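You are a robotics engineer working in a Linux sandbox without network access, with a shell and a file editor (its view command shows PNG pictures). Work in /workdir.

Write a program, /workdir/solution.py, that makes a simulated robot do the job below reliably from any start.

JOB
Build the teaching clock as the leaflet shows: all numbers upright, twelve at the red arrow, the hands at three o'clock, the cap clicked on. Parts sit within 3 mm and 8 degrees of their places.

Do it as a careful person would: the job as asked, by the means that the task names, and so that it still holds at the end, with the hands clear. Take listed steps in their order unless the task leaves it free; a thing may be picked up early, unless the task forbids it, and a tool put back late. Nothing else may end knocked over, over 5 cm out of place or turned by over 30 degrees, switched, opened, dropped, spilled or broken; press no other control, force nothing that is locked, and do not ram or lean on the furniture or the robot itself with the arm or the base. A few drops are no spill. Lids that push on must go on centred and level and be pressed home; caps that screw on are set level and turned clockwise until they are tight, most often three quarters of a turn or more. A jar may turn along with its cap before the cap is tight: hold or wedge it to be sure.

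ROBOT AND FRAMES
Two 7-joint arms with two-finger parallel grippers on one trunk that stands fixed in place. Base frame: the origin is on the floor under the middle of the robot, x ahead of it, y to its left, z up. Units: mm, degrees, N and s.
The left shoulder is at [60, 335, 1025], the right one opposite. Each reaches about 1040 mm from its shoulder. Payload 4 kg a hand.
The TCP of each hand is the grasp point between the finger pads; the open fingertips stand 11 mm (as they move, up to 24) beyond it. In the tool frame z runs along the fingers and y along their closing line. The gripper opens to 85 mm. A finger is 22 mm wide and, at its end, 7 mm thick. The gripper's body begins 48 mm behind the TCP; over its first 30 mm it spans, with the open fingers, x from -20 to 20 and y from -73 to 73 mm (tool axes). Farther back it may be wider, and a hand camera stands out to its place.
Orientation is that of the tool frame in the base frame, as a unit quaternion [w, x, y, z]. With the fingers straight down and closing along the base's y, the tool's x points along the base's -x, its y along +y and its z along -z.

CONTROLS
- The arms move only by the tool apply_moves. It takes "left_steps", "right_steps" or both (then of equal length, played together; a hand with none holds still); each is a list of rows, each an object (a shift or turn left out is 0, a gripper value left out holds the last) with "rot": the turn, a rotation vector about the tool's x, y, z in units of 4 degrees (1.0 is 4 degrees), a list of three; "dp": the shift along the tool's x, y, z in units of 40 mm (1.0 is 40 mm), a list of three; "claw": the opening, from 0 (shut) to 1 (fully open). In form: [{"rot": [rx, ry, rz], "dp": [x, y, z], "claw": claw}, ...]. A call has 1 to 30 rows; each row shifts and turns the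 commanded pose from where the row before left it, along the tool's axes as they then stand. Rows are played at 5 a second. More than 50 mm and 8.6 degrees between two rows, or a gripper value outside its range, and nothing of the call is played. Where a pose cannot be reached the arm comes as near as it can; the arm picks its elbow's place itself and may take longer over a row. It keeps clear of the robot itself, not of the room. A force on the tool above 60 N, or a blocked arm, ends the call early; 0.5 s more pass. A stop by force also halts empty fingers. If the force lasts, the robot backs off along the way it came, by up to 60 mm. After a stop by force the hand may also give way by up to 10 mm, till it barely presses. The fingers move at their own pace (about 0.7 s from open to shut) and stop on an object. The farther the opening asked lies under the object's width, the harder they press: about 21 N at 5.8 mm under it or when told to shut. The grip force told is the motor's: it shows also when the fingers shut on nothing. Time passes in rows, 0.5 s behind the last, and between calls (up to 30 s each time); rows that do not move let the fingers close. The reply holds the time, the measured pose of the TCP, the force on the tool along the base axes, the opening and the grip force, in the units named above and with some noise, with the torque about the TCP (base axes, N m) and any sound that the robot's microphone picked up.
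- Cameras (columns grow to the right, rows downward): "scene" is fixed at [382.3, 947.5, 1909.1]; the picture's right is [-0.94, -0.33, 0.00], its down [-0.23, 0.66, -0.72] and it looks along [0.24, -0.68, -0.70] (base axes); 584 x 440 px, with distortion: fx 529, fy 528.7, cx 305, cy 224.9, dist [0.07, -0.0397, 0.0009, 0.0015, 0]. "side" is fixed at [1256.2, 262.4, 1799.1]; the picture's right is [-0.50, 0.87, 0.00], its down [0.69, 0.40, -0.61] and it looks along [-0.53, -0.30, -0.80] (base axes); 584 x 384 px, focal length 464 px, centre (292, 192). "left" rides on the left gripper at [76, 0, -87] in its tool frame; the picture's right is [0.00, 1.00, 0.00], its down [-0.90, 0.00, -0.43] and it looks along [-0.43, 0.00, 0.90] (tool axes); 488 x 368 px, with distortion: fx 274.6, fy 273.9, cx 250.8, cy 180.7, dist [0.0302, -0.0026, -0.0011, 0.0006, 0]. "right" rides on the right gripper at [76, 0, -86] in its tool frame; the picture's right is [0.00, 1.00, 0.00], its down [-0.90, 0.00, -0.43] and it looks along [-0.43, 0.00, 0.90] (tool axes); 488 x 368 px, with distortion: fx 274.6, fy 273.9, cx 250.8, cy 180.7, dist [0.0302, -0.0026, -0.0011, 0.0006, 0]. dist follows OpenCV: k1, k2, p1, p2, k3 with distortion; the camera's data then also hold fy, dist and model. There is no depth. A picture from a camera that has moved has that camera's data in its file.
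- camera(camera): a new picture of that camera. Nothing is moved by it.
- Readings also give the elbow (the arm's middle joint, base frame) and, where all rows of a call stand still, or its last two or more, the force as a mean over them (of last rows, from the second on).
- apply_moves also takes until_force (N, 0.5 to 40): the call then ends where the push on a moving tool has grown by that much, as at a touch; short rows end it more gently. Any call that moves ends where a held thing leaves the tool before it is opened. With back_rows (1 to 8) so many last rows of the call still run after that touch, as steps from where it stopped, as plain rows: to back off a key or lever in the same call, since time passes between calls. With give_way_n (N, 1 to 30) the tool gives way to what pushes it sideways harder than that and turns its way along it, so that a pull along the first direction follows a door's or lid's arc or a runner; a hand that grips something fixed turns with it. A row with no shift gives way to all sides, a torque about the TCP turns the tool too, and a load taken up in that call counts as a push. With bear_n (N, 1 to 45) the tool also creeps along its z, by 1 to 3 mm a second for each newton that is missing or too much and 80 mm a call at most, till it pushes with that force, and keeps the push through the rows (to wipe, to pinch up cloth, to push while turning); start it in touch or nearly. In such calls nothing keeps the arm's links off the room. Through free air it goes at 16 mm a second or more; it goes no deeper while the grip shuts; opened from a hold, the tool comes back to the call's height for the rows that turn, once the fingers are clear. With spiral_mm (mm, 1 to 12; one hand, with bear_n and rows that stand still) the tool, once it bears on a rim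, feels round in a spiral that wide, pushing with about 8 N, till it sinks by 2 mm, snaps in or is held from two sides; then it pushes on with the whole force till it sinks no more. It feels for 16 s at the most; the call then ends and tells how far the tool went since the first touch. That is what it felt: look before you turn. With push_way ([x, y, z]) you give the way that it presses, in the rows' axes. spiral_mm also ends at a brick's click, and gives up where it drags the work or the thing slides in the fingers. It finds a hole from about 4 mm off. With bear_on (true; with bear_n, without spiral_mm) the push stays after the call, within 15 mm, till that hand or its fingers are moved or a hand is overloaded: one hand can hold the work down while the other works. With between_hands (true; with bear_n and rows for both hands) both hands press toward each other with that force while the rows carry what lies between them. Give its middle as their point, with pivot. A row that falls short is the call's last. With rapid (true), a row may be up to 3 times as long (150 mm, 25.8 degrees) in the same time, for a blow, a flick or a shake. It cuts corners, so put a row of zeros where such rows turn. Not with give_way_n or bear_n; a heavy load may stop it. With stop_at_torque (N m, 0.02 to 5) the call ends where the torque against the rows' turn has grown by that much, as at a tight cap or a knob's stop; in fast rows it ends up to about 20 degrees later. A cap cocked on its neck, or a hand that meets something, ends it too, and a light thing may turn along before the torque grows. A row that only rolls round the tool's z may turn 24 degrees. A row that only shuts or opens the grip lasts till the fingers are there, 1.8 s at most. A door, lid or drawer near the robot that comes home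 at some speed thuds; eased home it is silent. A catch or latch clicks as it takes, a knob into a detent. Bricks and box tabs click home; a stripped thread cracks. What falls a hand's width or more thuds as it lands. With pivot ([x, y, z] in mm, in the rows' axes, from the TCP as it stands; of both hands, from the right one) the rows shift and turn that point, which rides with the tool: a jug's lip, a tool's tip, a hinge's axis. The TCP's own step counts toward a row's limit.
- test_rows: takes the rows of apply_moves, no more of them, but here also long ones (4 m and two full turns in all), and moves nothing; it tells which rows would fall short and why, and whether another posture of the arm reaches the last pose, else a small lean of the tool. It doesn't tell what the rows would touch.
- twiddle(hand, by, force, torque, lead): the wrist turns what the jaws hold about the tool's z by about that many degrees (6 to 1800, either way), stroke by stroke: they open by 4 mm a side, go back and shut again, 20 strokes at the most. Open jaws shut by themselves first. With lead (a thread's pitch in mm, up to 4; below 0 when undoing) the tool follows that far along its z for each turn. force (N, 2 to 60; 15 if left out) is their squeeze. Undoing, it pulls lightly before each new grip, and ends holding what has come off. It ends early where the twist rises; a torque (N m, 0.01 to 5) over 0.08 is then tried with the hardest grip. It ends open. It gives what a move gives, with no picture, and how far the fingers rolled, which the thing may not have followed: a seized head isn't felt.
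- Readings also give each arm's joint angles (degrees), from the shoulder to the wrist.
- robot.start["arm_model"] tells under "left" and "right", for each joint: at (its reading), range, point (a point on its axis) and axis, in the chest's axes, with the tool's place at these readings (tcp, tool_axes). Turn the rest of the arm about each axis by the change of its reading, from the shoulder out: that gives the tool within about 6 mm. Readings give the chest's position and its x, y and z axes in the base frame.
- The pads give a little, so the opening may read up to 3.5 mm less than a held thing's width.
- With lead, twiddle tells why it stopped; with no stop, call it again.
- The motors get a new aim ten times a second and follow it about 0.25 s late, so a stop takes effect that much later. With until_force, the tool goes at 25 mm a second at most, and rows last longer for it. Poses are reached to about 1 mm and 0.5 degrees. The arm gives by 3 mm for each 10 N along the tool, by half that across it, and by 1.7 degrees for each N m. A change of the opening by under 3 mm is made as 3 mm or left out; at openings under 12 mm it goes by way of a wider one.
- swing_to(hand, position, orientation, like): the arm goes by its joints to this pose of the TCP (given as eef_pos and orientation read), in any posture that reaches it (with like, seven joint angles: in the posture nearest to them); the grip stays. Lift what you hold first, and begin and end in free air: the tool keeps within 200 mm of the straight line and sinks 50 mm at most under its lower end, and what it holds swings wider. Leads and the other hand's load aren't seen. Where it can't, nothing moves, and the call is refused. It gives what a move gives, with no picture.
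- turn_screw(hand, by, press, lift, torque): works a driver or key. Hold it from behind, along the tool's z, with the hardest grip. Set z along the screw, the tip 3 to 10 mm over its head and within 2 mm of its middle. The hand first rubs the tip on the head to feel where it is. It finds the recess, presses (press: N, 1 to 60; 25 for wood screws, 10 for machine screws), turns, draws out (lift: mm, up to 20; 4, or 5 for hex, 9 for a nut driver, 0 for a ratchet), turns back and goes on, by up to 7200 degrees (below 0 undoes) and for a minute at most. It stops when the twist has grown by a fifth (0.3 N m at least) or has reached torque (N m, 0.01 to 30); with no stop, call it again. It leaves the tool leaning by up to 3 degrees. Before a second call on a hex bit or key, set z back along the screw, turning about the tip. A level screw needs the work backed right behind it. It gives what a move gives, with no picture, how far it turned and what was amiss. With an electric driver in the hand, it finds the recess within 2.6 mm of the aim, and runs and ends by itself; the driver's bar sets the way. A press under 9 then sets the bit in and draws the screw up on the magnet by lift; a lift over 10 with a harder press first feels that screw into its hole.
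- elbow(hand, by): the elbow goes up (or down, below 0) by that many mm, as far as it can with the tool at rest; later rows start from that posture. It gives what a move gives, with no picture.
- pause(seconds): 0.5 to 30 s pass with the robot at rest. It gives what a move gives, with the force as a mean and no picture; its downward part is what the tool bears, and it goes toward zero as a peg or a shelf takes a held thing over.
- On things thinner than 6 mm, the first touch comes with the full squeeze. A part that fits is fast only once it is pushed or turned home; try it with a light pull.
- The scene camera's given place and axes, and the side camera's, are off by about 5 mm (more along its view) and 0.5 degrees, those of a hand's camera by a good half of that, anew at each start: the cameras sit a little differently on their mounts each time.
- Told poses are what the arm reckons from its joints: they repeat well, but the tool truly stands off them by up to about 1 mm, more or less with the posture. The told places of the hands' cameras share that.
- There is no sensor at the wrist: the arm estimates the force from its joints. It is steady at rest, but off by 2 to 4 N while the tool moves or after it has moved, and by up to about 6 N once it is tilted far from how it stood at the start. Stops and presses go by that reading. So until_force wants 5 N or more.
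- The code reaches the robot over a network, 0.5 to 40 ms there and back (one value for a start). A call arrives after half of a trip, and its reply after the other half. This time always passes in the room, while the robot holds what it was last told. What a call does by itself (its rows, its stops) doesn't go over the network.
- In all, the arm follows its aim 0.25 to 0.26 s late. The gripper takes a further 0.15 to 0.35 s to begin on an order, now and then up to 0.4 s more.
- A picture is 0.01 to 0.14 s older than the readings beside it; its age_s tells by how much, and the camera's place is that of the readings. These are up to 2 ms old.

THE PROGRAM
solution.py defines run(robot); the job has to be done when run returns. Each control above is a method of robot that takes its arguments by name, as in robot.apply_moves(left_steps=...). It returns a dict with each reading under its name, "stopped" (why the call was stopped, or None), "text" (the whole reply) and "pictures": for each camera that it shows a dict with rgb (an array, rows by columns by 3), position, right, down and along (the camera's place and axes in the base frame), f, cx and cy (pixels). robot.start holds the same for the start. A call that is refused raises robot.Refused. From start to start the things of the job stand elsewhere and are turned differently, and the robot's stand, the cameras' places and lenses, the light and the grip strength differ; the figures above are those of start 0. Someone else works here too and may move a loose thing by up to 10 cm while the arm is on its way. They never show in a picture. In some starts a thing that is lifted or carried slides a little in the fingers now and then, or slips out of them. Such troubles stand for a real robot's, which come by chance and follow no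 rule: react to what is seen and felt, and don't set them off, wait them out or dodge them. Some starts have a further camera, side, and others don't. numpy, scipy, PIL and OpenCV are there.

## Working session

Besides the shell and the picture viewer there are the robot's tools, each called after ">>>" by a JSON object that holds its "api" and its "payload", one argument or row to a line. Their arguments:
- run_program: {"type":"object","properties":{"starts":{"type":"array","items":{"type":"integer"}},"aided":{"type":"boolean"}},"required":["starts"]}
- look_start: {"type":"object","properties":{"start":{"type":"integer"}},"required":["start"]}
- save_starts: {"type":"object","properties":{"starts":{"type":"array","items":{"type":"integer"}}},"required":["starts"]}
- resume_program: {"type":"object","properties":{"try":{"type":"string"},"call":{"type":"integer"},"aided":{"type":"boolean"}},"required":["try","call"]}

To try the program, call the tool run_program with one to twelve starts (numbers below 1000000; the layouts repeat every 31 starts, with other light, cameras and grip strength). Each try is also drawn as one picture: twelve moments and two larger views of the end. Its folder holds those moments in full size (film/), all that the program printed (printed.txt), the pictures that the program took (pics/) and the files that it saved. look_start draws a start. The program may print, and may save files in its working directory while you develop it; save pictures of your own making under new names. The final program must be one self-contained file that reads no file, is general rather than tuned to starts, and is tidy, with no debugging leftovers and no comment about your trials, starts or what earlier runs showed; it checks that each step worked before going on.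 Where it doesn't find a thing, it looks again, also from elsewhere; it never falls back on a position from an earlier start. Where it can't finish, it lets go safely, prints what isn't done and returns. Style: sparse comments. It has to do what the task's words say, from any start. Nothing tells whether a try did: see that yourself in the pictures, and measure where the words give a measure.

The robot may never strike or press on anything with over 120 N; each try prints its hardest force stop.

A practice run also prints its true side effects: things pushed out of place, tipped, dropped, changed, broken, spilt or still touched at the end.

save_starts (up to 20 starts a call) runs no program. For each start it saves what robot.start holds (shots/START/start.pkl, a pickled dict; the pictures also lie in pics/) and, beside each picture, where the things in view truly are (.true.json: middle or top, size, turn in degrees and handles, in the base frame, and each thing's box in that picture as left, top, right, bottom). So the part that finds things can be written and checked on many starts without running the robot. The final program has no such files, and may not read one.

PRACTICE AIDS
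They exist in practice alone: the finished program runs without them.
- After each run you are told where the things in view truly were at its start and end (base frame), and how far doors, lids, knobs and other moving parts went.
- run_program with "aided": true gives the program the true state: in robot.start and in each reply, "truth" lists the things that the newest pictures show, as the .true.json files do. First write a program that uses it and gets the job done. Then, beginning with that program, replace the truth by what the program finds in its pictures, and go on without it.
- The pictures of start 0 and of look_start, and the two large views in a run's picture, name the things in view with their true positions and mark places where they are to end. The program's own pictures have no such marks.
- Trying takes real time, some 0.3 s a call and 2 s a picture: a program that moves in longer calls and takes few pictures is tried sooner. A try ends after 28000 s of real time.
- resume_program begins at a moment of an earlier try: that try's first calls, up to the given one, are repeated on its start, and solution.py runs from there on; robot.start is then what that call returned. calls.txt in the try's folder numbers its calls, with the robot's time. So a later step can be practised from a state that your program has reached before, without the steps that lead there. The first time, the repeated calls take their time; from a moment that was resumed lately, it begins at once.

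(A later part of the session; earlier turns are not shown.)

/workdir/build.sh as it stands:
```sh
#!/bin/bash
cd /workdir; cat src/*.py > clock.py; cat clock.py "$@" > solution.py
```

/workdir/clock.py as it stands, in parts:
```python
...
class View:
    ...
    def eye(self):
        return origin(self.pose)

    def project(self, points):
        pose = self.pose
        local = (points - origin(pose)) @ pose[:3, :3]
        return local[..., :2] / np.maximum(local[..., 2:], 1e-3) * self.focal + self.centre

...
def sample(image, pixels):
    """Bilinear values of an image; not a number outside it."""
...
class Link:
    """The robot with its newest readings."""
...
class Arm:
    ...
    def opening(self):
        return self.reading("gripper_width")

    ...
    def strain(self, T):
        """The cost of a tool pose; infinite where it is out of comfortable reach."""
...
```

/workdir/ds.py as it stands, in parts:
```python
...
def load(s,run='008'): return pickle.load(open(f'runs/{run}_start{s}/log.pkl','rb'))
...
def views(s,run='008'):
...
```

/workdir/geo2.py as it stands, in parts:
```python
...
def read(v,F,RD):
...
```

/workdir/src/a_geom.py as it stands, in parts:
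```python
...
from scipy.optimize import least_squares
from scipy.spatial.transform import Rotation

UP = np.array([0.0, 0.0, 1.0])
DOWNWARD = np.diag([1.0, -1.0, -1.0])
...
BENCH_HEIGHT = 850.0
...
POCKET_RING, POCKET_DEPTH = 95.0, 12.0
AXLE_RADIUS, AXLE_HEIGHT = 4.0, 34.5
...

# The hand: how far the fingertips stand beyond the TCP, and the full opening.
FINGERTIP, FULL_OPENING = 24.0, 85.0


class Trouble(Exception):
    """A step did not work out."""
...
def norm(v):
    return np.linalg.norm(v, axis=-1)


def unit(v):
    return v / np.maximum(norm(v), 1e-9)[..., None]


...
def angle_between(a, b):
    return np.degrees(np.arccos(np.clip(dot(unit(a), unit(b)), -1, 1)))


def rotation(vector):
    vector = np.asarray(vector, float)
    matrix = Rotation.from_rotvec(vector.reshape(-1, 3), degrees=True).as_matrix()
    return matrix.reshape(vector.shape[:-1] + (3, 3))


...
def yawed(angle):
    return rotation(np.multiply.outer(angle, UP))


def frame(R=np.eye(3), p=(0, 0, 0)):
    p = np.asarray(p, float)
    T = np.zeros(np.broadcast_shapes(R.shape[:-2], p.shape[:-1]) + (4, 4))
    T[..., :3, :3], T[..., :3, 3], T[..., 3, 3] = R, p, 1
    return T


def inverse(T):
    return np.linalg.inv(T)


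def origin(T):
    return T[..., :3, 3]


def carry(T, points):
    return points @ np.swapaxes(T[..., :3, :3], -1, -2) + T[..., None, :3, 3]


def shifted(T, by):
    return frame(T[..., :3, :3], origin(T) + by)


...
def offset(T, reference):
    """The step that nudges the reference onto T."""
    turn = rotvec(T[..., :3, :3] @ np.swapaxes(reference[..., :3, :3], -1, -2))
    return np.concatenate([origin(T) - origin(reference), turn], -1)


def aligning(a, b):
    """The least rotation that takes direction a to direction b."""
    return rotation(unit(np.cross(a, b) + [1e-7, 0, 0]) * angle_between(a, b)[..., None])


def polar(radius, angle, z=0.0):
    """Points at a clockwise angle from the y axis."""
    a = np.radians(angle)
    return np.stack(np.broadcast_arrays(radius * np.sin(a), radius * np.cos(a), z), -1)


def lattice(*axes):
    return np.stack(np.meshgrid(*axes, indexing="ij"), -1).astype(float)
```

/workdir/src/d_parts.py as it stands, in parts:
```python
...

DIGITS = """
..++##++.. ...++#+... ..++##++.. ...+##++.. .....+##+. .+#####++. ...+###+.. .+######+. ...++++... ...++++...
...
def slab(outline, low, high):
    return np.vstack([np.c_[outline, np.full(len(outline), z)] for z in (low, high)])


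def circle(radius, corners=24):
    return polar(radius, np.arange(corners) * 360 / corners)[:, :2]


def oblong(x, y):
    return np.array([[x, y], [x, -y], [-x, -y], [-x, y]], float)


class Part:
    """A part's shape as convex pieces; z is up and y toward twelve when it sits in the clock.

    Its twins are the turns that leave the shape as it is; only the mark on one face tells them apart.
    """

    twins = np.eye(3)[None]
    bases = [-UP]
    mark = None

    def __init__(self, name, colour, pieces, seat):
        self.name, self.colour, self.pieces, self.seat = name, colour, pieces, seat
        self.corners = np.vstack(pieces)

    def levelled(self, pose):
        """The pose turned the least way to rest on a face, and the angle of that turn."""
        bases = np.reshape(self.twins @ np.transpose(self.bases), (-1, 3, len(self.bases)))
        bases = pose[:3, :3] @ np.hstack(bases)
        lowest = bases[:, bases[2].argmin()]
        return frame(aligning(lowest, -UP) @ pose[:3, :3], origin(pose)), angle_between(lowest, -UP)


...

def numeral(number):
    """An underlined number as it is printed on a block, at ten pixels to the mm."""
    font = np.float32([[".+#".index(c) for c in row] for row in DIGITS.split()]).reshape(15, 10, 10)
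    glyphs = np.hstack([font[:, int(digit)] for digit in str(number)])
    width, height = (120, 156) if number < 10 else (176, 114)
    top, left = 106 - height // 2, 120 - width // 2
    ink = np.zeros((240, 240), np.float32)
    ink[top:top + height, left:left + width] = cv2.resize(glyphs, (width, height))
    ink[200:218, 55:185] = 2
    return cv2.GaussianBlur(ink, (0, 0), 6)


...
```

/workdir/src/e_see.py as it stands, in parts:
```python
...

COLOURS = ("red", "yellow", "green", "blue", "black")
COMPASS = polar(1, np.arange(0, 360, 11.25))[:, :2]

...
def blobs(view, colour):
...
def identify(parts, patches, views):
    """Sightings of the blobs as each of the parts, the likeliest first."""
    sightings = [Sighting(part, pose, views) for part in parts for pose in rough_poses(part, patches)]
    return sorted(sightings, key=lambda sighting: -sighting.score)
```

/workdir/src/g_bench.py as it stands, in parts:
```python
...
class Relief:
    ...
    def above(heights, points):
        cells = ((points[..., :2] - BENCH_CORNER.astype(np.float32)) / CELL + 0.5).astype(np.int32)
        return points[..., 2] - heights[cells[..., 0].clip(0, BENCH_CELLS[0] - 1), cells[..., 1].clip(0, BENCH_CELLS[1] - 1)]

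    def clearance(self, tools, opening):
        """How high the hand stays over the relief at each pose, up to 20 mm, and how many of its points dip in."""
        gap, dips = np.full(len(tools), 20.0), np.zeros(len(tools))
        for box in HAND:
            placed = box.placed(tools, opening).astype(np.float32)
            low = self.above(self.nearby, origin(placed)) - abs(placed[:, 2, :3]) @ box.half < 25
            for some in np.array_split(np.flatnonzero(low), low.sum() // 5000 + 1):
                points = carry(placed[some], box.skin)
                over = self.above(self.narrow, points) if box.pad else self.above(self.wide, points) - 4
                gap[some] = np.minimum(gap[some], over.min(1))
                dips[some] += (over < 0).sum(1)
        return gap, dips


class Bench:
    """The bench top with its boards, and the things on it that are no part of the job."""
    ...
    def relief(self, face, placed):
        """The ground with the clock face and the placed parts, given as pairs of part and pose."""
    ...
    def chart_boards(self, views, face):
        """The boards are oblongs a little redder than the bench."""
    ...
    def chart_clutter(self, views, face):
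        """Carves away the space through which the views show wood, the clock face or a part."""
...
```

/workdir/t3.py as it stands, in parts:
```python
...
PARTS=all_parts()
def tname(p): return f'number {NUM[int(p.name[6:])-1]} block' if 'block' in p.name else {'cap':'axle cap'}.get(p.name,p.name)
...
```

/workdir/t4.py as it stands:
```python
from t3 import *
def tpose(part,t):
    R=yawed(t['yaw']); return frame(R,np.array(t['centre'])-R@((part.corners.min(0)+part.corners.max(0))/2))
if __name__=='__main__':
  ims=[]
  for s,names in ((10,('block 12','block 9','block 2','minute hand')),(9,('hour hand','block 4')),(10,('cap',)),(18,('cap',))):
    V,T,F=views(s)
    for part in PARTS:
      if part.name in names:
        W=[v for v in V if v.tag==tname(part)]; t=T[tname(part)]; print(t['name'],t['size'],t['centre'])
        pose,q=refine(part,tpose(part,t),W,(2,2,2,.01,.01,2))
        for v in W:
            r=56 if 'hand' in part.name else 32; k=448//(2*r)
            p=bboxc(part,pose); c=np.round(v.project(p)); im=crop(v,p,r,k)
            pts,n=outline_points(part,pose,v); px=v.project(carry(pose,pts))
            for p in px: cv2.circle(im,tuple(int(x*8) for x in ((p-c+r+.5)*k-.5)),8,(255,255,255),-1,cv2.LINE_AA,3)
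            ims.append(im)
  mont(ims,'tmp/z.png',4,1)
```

View /workdir/tmp/z.png

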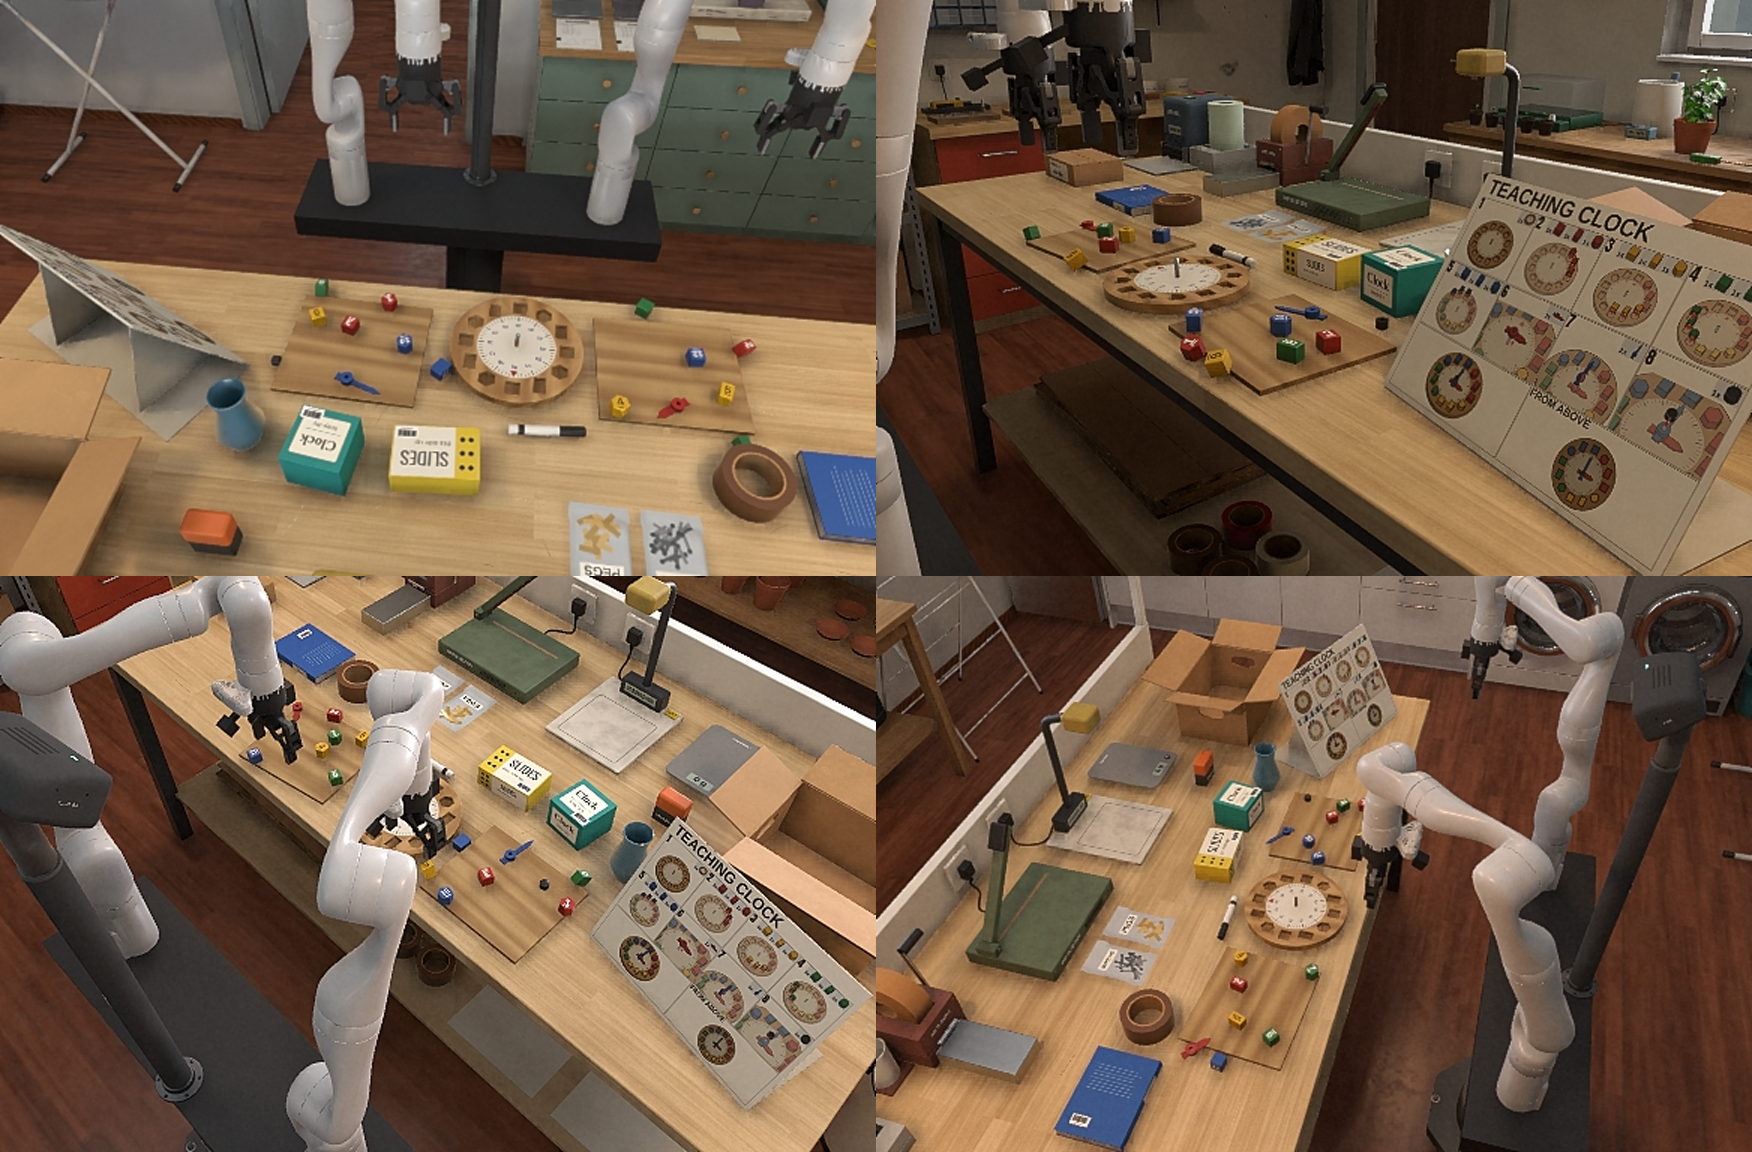

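```bash
cd /workdir && python3 - <<'E'
p='src/d_parts.py'; s=open(p).read()
a=s.index('class Part:'); b=s.index('def numeral')
s=s[:a]+'''def filled(piece, step):
    """Points throughout a convex piece."""
    points = lattice(*[np.linspace(low, high, int((high - low) / step) + 2)
                       for low, high in zip(piece.min(0), piece.max(0))]).reshape(-1, 3)
    planes = ConvexHull(piece).equations
    return np.vstack([piece, points[(points @ planes[:, :3].T + planes[:, 3] < 0.01).all(1)]])


class Part:
    """A part's shape as convex pieces; z is up and y toward twelve when it sits in the clock.

    Twins are turns that keep the shape and only move the mark; spins change nothing at all.
    It stands on any of its bases, and goes home to its seat by a straight stroke from above.
    """

    twins = spins = np.eye(3)[None]
    bases = [-UP]
    mark = None

    def __init__(self, name, colour, pieces, seat, stroke):
        self.name, self.colour, self.pieces, self.seat, self.stroke = name, colour, pieces, seat, stroke
        self.corners = np.vstack(pieces)
        self.points = np.vstack([filled(piece, 4) for piece in pieces])
        self.grasps, self.widths, self.risks = np.zeros((0, 4, 4)), np.zeros(0), np.zeros(0)

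    def add_grasps(self, closing, width, flat, heights, backs=(0,), risk=0.0):
        """Tool poses round one closing line, with the fingertips ending near the part's axis.

        Flat gives the half sizes of the faces that the pads meet.
        """
        upward = UP if abs(closing[2]) < 0.5 else polar(1, 0)
        across = np.cross(upward, closing)
        turns = rotation(np.outer(np.arange(0, 360, 10), closing)) @ np.column_stack([across, closing, -upward])
        grasps = np.concatenate([frame(turns, height * upward - (FINGERTIP + back) * turns[:, :, 2])
                                 for height in heights for back in backs])
        patch = lattice(*[np.linspace(-half, half, 12) for half in flat]).reshape(-1, 2) @ [across, upward]
        x, _, z = np.moveaxis(carry(inverse(grasps), patch), -1, 0)
        area = ((abs(x) < 10.5) & (z < FINGERTIP - 0.5)).mean(1) * 4 * max(flat[0], 10) * flat[1]
        x, y, z = np.moveaxis(carry(inverse(grasps), self.points), -1, 0)
        fouled = (abs(x) < 12.5) & (abs(y) > width / 2 + 0.5) & (z < FINGERTIP + 1.2) | (z < -25)
        good = (area > 70) & ~fouled.any(1)
        self.grasps = np.concatenate([self.grasps, grasps[good]])
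        self.widths = np.r_[self.widths, np.full(good.sum(), width)]
        self.risks = np.r_[self.risks, risk + (110 / area[good]) ** 2]

    def levelled(self, pose):
        """The pose turned the least way to rest on a face, and the angle of that turn."""
        bases = pose[:3, :3] @ np.hstack(self.twins @ np.transpose(self.bases))
        lowest = bases[:, bases[2].argmin()]
        return frame(aligning(lowest, -UP) @ pose[:3, :3], origin(pose)), angle_between(lowest, -UP)


class Block(Part):
    def __init__(self, number):
        hexagon = number % 3 == 1
        if hexagon:
            outline, foot, top = (circle(16.1 - inset, 6) for inset in (0, 2.3, 1.1))
            sides, group = polar(1, np.arange(30, 360, 60)), "D6"
        else:
            x, y, group = (10.5, 16, "D2") if number % 3 == 2 else (13, 13, "O")
            outline, foot, top = (oblong(x - inset, y - inset) for inset in (0, 2, 1))
            sides = polar(1, np.arange(0, 360, 90))
        body = np.vstack([slab(outline, -11, 12), slab(foot, -13, -11), slab(top, 12, 13)])
        seat = frame(p=polar(POCKET_RING, 30 * number, 13 - POCKET_DEPTH))
        colour = COLOURS[(number - 1) // 3]
        super().__init__(f"block {number}", colour, [body], seat, POCKET_DEPTH)
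        self.twins, self.bases = Rotation.create_group(group).as_matrix(), [-UP, *sides]

        halves = (outline @ sides[:, :2].T).max(0)
        points = lattice(np.arange(-8.25, 8.3, 0.75), np.arange(-11.25, 11.3, 0.75), [13]).reshape(-1, 3)
        points = points[(points @ sides.T < halves - 2).all(1)]
        ink = sample(numeral(number), points[:, :2] * [10, -10] + 119.5)
        self.mark = points, -ink if colour == "yellow" else ink

        heights, backs = np.arange(-4, 11, 2), (-4, 0, 4)
        for side, half, other in zip(sides, halves, np.roll(halves, 1)):
            self.add_grasps(side, 2 * half, (8 if hexagon else other, 12), heights, backs)
        for corner in polar(1, np.arange(0, 360, 60)) if hexagon else []:
            self.add_grasps(corner, 32, (2, 12), heights, backs, risk=1.5)
        for end in (UP, -UP):
            self.add_grasps(end, 26, (9.5, 11), (-3, 0, 3), backs)


class Pointer(Part):
    def __init__(self, name, colour, length, half, tail, angle, level):
        blade = np.array([[0, length], [half, length - 14], [half, 0], [-half, 0], [-half, length - 14]])
        pieces = [slab(circle(12), -6, 6), slab(blade, -3, -2.5), slab(oblong(tail, 11.5) - [0, 11.5], -3, -2.5)]
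        super().__init__(name, colour, pieces, frame(yawed(-angle), UP * (level + 6)), AXLE_HEIGHT - level)
        for closing in polar(1, np.arange(0, 360, 15)):
            self.add_grasps(closing, 24, (2, 6), np.arange(-4, 3, 1), risk=0.5 * closing[1] ** 2)


class Cap(Part):
    twins, spins = np.array([np.eye(3), DOWNWARD]), yawed(np.arange(0, 360, 15))
    bases = [-UP, polar(1, 0), polar(1, 180)]

    def __init__(self):
        body = np.vstack([slab(circle(10), -8, 5.5), slab(circle(6), 6, 7.2), slab(circle(2), 6, 8)])
        super().__init__("cap", "black", [body], frame(p=UP * 33), AXLE_HEIGHT - 25)
        points = polar(np.array([[1], [2.5], [6], [7.5]]), np.arange(0, 360, 20), -8).reshape(-1, 3)
        self.mark = points, 1.0 * (norm(points[:, :2]) > AXLE_RADIUS)
        for closing in polar(1, np.array([90, 270])):
            self.add_grasps(closing, 20, (2, 7), np.arange(-6, 5, 1.5), (-5, -2.5, 0, 2.5))

    def levelled(self, pose):
        axis = pose[:3, 2]
        level = unit(axis * ([0, 0, 1] if abs(axis[2]) > 0.7 else [1, 1, 0]))
        return frame(aligning(axis, level) @ pose[:3, :3], origin(pose)), angle_between(axis, level) / 3


'''+s[b:]
s=s.replace('DIGITS = ','COLOURS = ("red", "yellow", "green", "blue", "black")\nDIGITS = ',1)
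open(p,'w').write(s)
p='src/e_see.py'; s=open(p).read()
s=s.replace('COLOURS = ("red", "yellow", "green", "blue", "black")\n','')
open(p,'w').write(s)
p='src/a_geom.py'; s=open(p).read()
s=s.replace("from scipy.spatial.transform","from scipy.spatial import ConvexHull\nfrom scipy.spatial.transform")
s=s.replace('''FINGERTIP, FULL_OPENING = 24.0, 85.0''','''FINGERTIP, FULL_OPENING = 24.0, 85.0
LEEWAY = 11.0''').replace("how far the fingertips stand beyond the TCP, and the full opening.","how far the fingertips stand beyond the TCP, the full opening, and the opening beyond a part's width.")
open(p,'w').write(s)
p='src/g_bench.py'; s=open(p).read()
s=s.replace('''and how many of its points dip in."""''','''and how much of it dips in.

        Points far above the bench count less, as the heights of unknown things are overrated.
        """''').replace("dips[some] += (over < 0).sum(1)","dips[some] += ((over < 0) * np.exp((BENCH_HEIGHT - points[..., 2]) / 90)).sum(1)")
open(p,'w').write(s)
E
cat > src/h_plan.py <<'E'
# ---------------------------------------------------------------- choosing grasps

class Move:
    """One carry of a part: by which arm and grasp, from which pose to which, and whether that is its seat."""

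    def __init__(self, arm, grasp, width, source, target, final):
        self.arm, self.grasp, self.width = arm, grasp, width
        self.source, self.target, self.final = source, target, final


class Planner:
    """Finds the cheapest way of a part to its seat, with rests on the dial to take a new grip where needed."""

    REGRIP = 3.0

    def __init__(self, arms, part, face, relief, clutter):
        self.arms, self.part, self.face, self.relief, self.clutter = arms, part, face, relief, clutter

    def costs(self, poses, grasps, widths, slant=1.0, lift=35.0, care=1.0):
        """The cost of holding the part at each pose, by each arm, with each grasp."""
        leans = np.degrees(np.arccos((-poses[:, 2, :3] @ grasps[:, :3, 2].T).clip(-1, 1)))
        slants = np.degrees(np.arcsin(abs(poses[:, 2, :3] @ grasps[:, :3, 1].T).clip(0, 1)))
        p, g = np.nonzero((leans < 63) & (slants < slant))
        tools = poses[p] @ grasps[g]
        strains = np.array([np.maximum(arm.strain(tools), arm.strain(shifted(tools, lift * UP))) for arm in self.arms])
        reached = np.isfinite(strains).any(0)
        p, g, tools, strains = p[reached], g[reached], tools[reached], strains[:, reached]
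        gap = self.relief.clearance(tools, widths[g] + LEEWAY)[0]
        clear = gap > 1
        p, g, tools, strains, gap = p[clear], g[clear], tools[clear], strains[:, clear], gap[clear]
        cost = (care * (leans[p, g] / 40) ** 2 + (slants[p, g] / 20) ** 2 + ((3.5 - gap) / 2).clip(0) ** 2
                + np.sqrt(self.clutter.clearance(tools, widths[g] + LEEWAY)[1]) * 2)
        costs = np.full((len(poses), len(self.arms), len(grasps)), np.inf, np.float32)
        costs[p, :, g] = (strains + cost).T
        return costs

    def rests(self, bases):
        """The free places on the dial, with the part standing on each of the bases."""
        spots, poses = carry(self.face, polar(46, np.arange(22.5, 360, 45))), []
        for base in bases:
            turns = yawed(np.arange(0, 360, 30)) @ aligning(base, -UP)
            poses.append(frame(turns, spots[:, None] + UP * (self.part.corners @ base).max()).reshape(-1, 4, 4))
        poses = np.concatenate(poses)
        poses[..., 2, 3] += 3 * isinstance(self.part, Pointer) * 0
        return poses[self.relief.above(self.relief.wide, carry(poses, self.part.points)).min(1) > -0.5]

    def next_move(self, pose, ready, shunned):
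        """Only a part that is ready may go straight to its seat. Shunned holds tool poses that have failed."""
        part = self.part
        sources, seats = pose @ frame(part.spins), self.face @ part.seat @ frame(part.spins)
        take = self.costs(sources, part.grasps, part.widths, slant=40) + part.risks
        for tool in shunned:
            near = norm(offset(sources[:, None] @ part.grasps, tool) / [9, 9, 2, 25, 25, 25]) < 1
            take += 3 * near[:, None]
        home = self.costs(seats, part.grasps, part.widths, lift=part.stroke + 12, care=2) + 0.5 * part.risks
        targets, totals = seats, take.min(0) + home + (0 if ready else np.inf)
        if totals.min() > self.REGRIP + 2:
            rests = self.rests(part.bases)
            there = self.costs(rests, part.grasps, part.widths) + 0.5 * part.risks
            to_go = self.REGRIP + (there + home.min(0)).min((1, 2))
            for _ in range(2):
                onward = (there + to_go[:, None, None]).min(0)
                to_go = np.minimum(to_go, self.REGRIP + (there + onward).min((1, 2)))
            detours = take.min(0) + there + to_go[:, None, None]
            if detours.min() < totals.min():
                targets, totals = rests, detours
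        if not np.isfinite(totals.min()):
            raise Trouble("no grasp is free and within reach")
        target, arm, grasp = np.unravel_index(totals.argmin(), totals.shape)
        self.total = totals.min()
        return Move(self.arms[arm], part.grasps[grasp], part.widths[grasp], sources[take[:, arm, grasp].argmin()],
                    targets[target], targets is seats)


E
sed -i '/isinstance(self.part, Pointer) \* 0/d' src/h_plan.py
./build.sh ex_collect.py; cat > t10.py <<'E'
from t4 import *
class Fake:
    def __init__(s,start): s.start=start
for p in PARTS[:3]+PARTS[12:]: print(p.name,len(p.grasps),len(p.points))
for s in (5,18):
    V,T,F=views(s); W=[v for v in V if v.tag in('survey','cal','find')]
    link=Link(Fake(load(s)['start'])); arms=[Arm(link,x) for x in('left','right')]
    face=F['right']; b=Bench(face[2,3]-21); b.chart_boards(W,face); b.chart_clutter(W,face)
    poses={}
    for part in PARTS:
        Wv=[v for v in V if v.tag==tname(part)]; c=np.array(T[tname(part)]['centre'])
        B=[[x for x in blobs(v,part.colour) if norm(x.middle-v.project(c))<25][0] for v in Wv]
        poses[part]=identify([part],B,Wv)[0].pose
    for part in PARTS:
        pose=poses.pop(part); rel=b.relief(face,poses.items()); 
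        for k in range(4):
            t0=time.time(); P=Planner(arms,part,face,rel,b.clutter)
            try: m=P.next_move(pose,True,[])
            except Trouble as e: print(part.name,e); break
            A=m.source@m.grasp; Bt=m.target@m.grasp
            print(s,part.name,m.arm.side,'w',m.width,f'tilt {angle_between(pose[:3,2],UP):.0f} lean {angle_between(A[:3,2],-UP):.0f}->{angle_between(Bt[:3,2],-UP):.0f} cost {P.total:.1f} t {time.time()-t0:.1f}','tip',carry(m.grasp,np.array([[0,0,24.]]))[0],m.final)
            pose=m.target
            if m.final: break
        poses[part]=face@part.seat
E
python3 t10.py
```

```text
block 1 9492 424
block 2 3936 524
block 3 3940 480
hour hand 928 434
minute hand 994 424
cap 1798 290
5 block 1 left w 27.886018001858933 tilt 0 lean 10->10 cost 1.0 t 0.1 tip [0.6 0.3 4.1] True
5 block 2 left w 21.000000000000004 tilt 25 lean 25->0 cost 1.2 t 0.0 tip [0. 0. 2.] True
5 block 3 right w 26.0 tilt 0 lean 0->0 cost 0.7 t 0.0 tip [0. 0. 2.] True
5 block 4 left w 27.886018001858936 tilt 0 lean 0->0 cost 0.8 t 0.1 tip [0. 0. 2.] True
5 block 5 left w 32.0 tilt 0 lean 0->0 cost 0.7 t 0.0 tip [0. 0. 2.] True
5 block 6 right w 26.0 tilt 0 lean 0->0 cost 0.7 t 0.0 tip [0. 0. 2.] True
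5 block 7 left w 32.0 tilt 90 lean 30->30 cost 17.7 t 9.9 tip [3.5 0.  2. ] False
5 block 7 left w 32.0 tilt 90 lean 60->30 cost 7.8 t 10.4 tip [2.  0.  6.5] True
5 block 8 left w 21.000000000000004 tilt 22 lean 32->10 cost 1.5 t 0.0 tip [-0.   0.7  4.1] True
5 block 9 left w 26.0 tilt 90 lean 30->60 cost 7.5 t 6.8 tip [-3.5  0.  -0. ] False
5 block 9 left w 26.0 tilt 0 lean 0->0 cost 0.8 t 0.0 tip [0. 0. 2.] True
5 block 10 left w 27.886018001858933 tilt 0 lean 10->10 cost 1.0 t 0.1 tip [0.6 0.3 4.1] True
5 block 11 right w 26.0 tilt 90 lean 10->10 cost 10.0 t 6.7 tip [0. 3. 0.] False
5 block 11 right w 32.0 tilt 90 lean 40->50 cost 6.5 t 6.4 tip [0. 0. 0.] False
5 block 11 left w 21.000000000000004 tilt 0 lean 0->0 cost 0.5 t 0.0 tip [0. 0. 2.] True
5 block 12 left w 26.0 tilt 0 lean 10->10 cost 1.0 t 0.0 tip [ 0.  -0.7  3.9] True
5 hour hand left w 24.0 tilt 0 lean 0->0 cost 0.8 t 0.0 tip [ 0.  0. -3.] True
5 minute hand right w 24.0 tilt 0 lean 10->10 cost 1.1 t 0.0 tip [ 0.  0. -2.] True
5 cap right w 20.0 tilt 90 lean 21->20 cost 9.0 t 1.6 tip [0.  0.  4.5] False
5 cap left w 20.0 tilt 90 lean 50->40 cost 4.8 t 0.3 tip [ 0.  -1.6 -4.1] True
18 block 1 left w 32.0 tilt 90 lean 60->30 cost 8.0 t 10.3 tip [2.  0.  6.5] True
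18 block 2 left w 21.000000000000004 tilt 0 lean 0->0 cost 0.7 t 0.0 tip [0. 0. 2.] True
18 block 3 left w 26.0 tilt 90 lean 60->30 cost 5.6 t 6.1 tip [0. 0. 8.] True
18 block 4 left w 27.886018001858933 tilt 0 lean 0->0 cost 0.5 t 0.1 tip [0. 0. 2.] True
18 block 5 left w 21.000000000000004 tilt 0 lean 10->10 cost 0.9 t 0.0 tip [-0.   0.7  4.1] True
18 block 6 left w 26.000000000000004 tilt 0 lean 10->10 cost 1.1 t 0.0 tip [-0.7 -0.   3.9] True
18 block 7 left w 27.886018001858936 tilt 0 lean 0->0 cost 0.7 t 0.1 tip [0. 0. 2.] True
18 block 8 left w 21.000000000000004 tilt 0 lean 0->0 cost 0.5 t 0.0 tip [0. 0. 2.] True
18 block 9 left w 26.0 tilt 90 lean 0->0 cost 8.1 t 5.9 tip [-4.  0.  2.] False
18 block 9 left w 26.000000000000004 tilt 90 lean 60->30 cost 5.5 t 6.0 tip [0. 0. 8.] True
18 block 10 left w 27.88601800185893 tilt 0 lean 10->10 cost 1.1 t 0.1 tip [0. 0. 4.] True
18 block 11 right w 21.000000000000004 tilt 0 lean 20->20 cost 4.0 t 5.9 tip [-0.   1.4 -5.8] False
18 block 11 left w 21.000000000000004 tilt 0 lean 0->0 cost 0.5 t 0.0 tip [0. 0. 2.] True
18 block 12 left w 26.000000000000004 tilt 0 lean 0->0 cost 0.8 t 0.0 tip [0. 0. 2.] True
18 hour hand left w 24.0 tilt 20 lean 17->20 cost 3.3 t 0.0 tip [0. 0. 0.] True
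18 minute hand left w 24.0 tilt 0 lean 20->20 cost 4.2 t 0.0 tip [0. 0. 0.] True
18 cap right w 20.0 tilt 0 lean 20->20 cost 1.7 t 0.3 tip [-0.   1.7 -0.2] True
```

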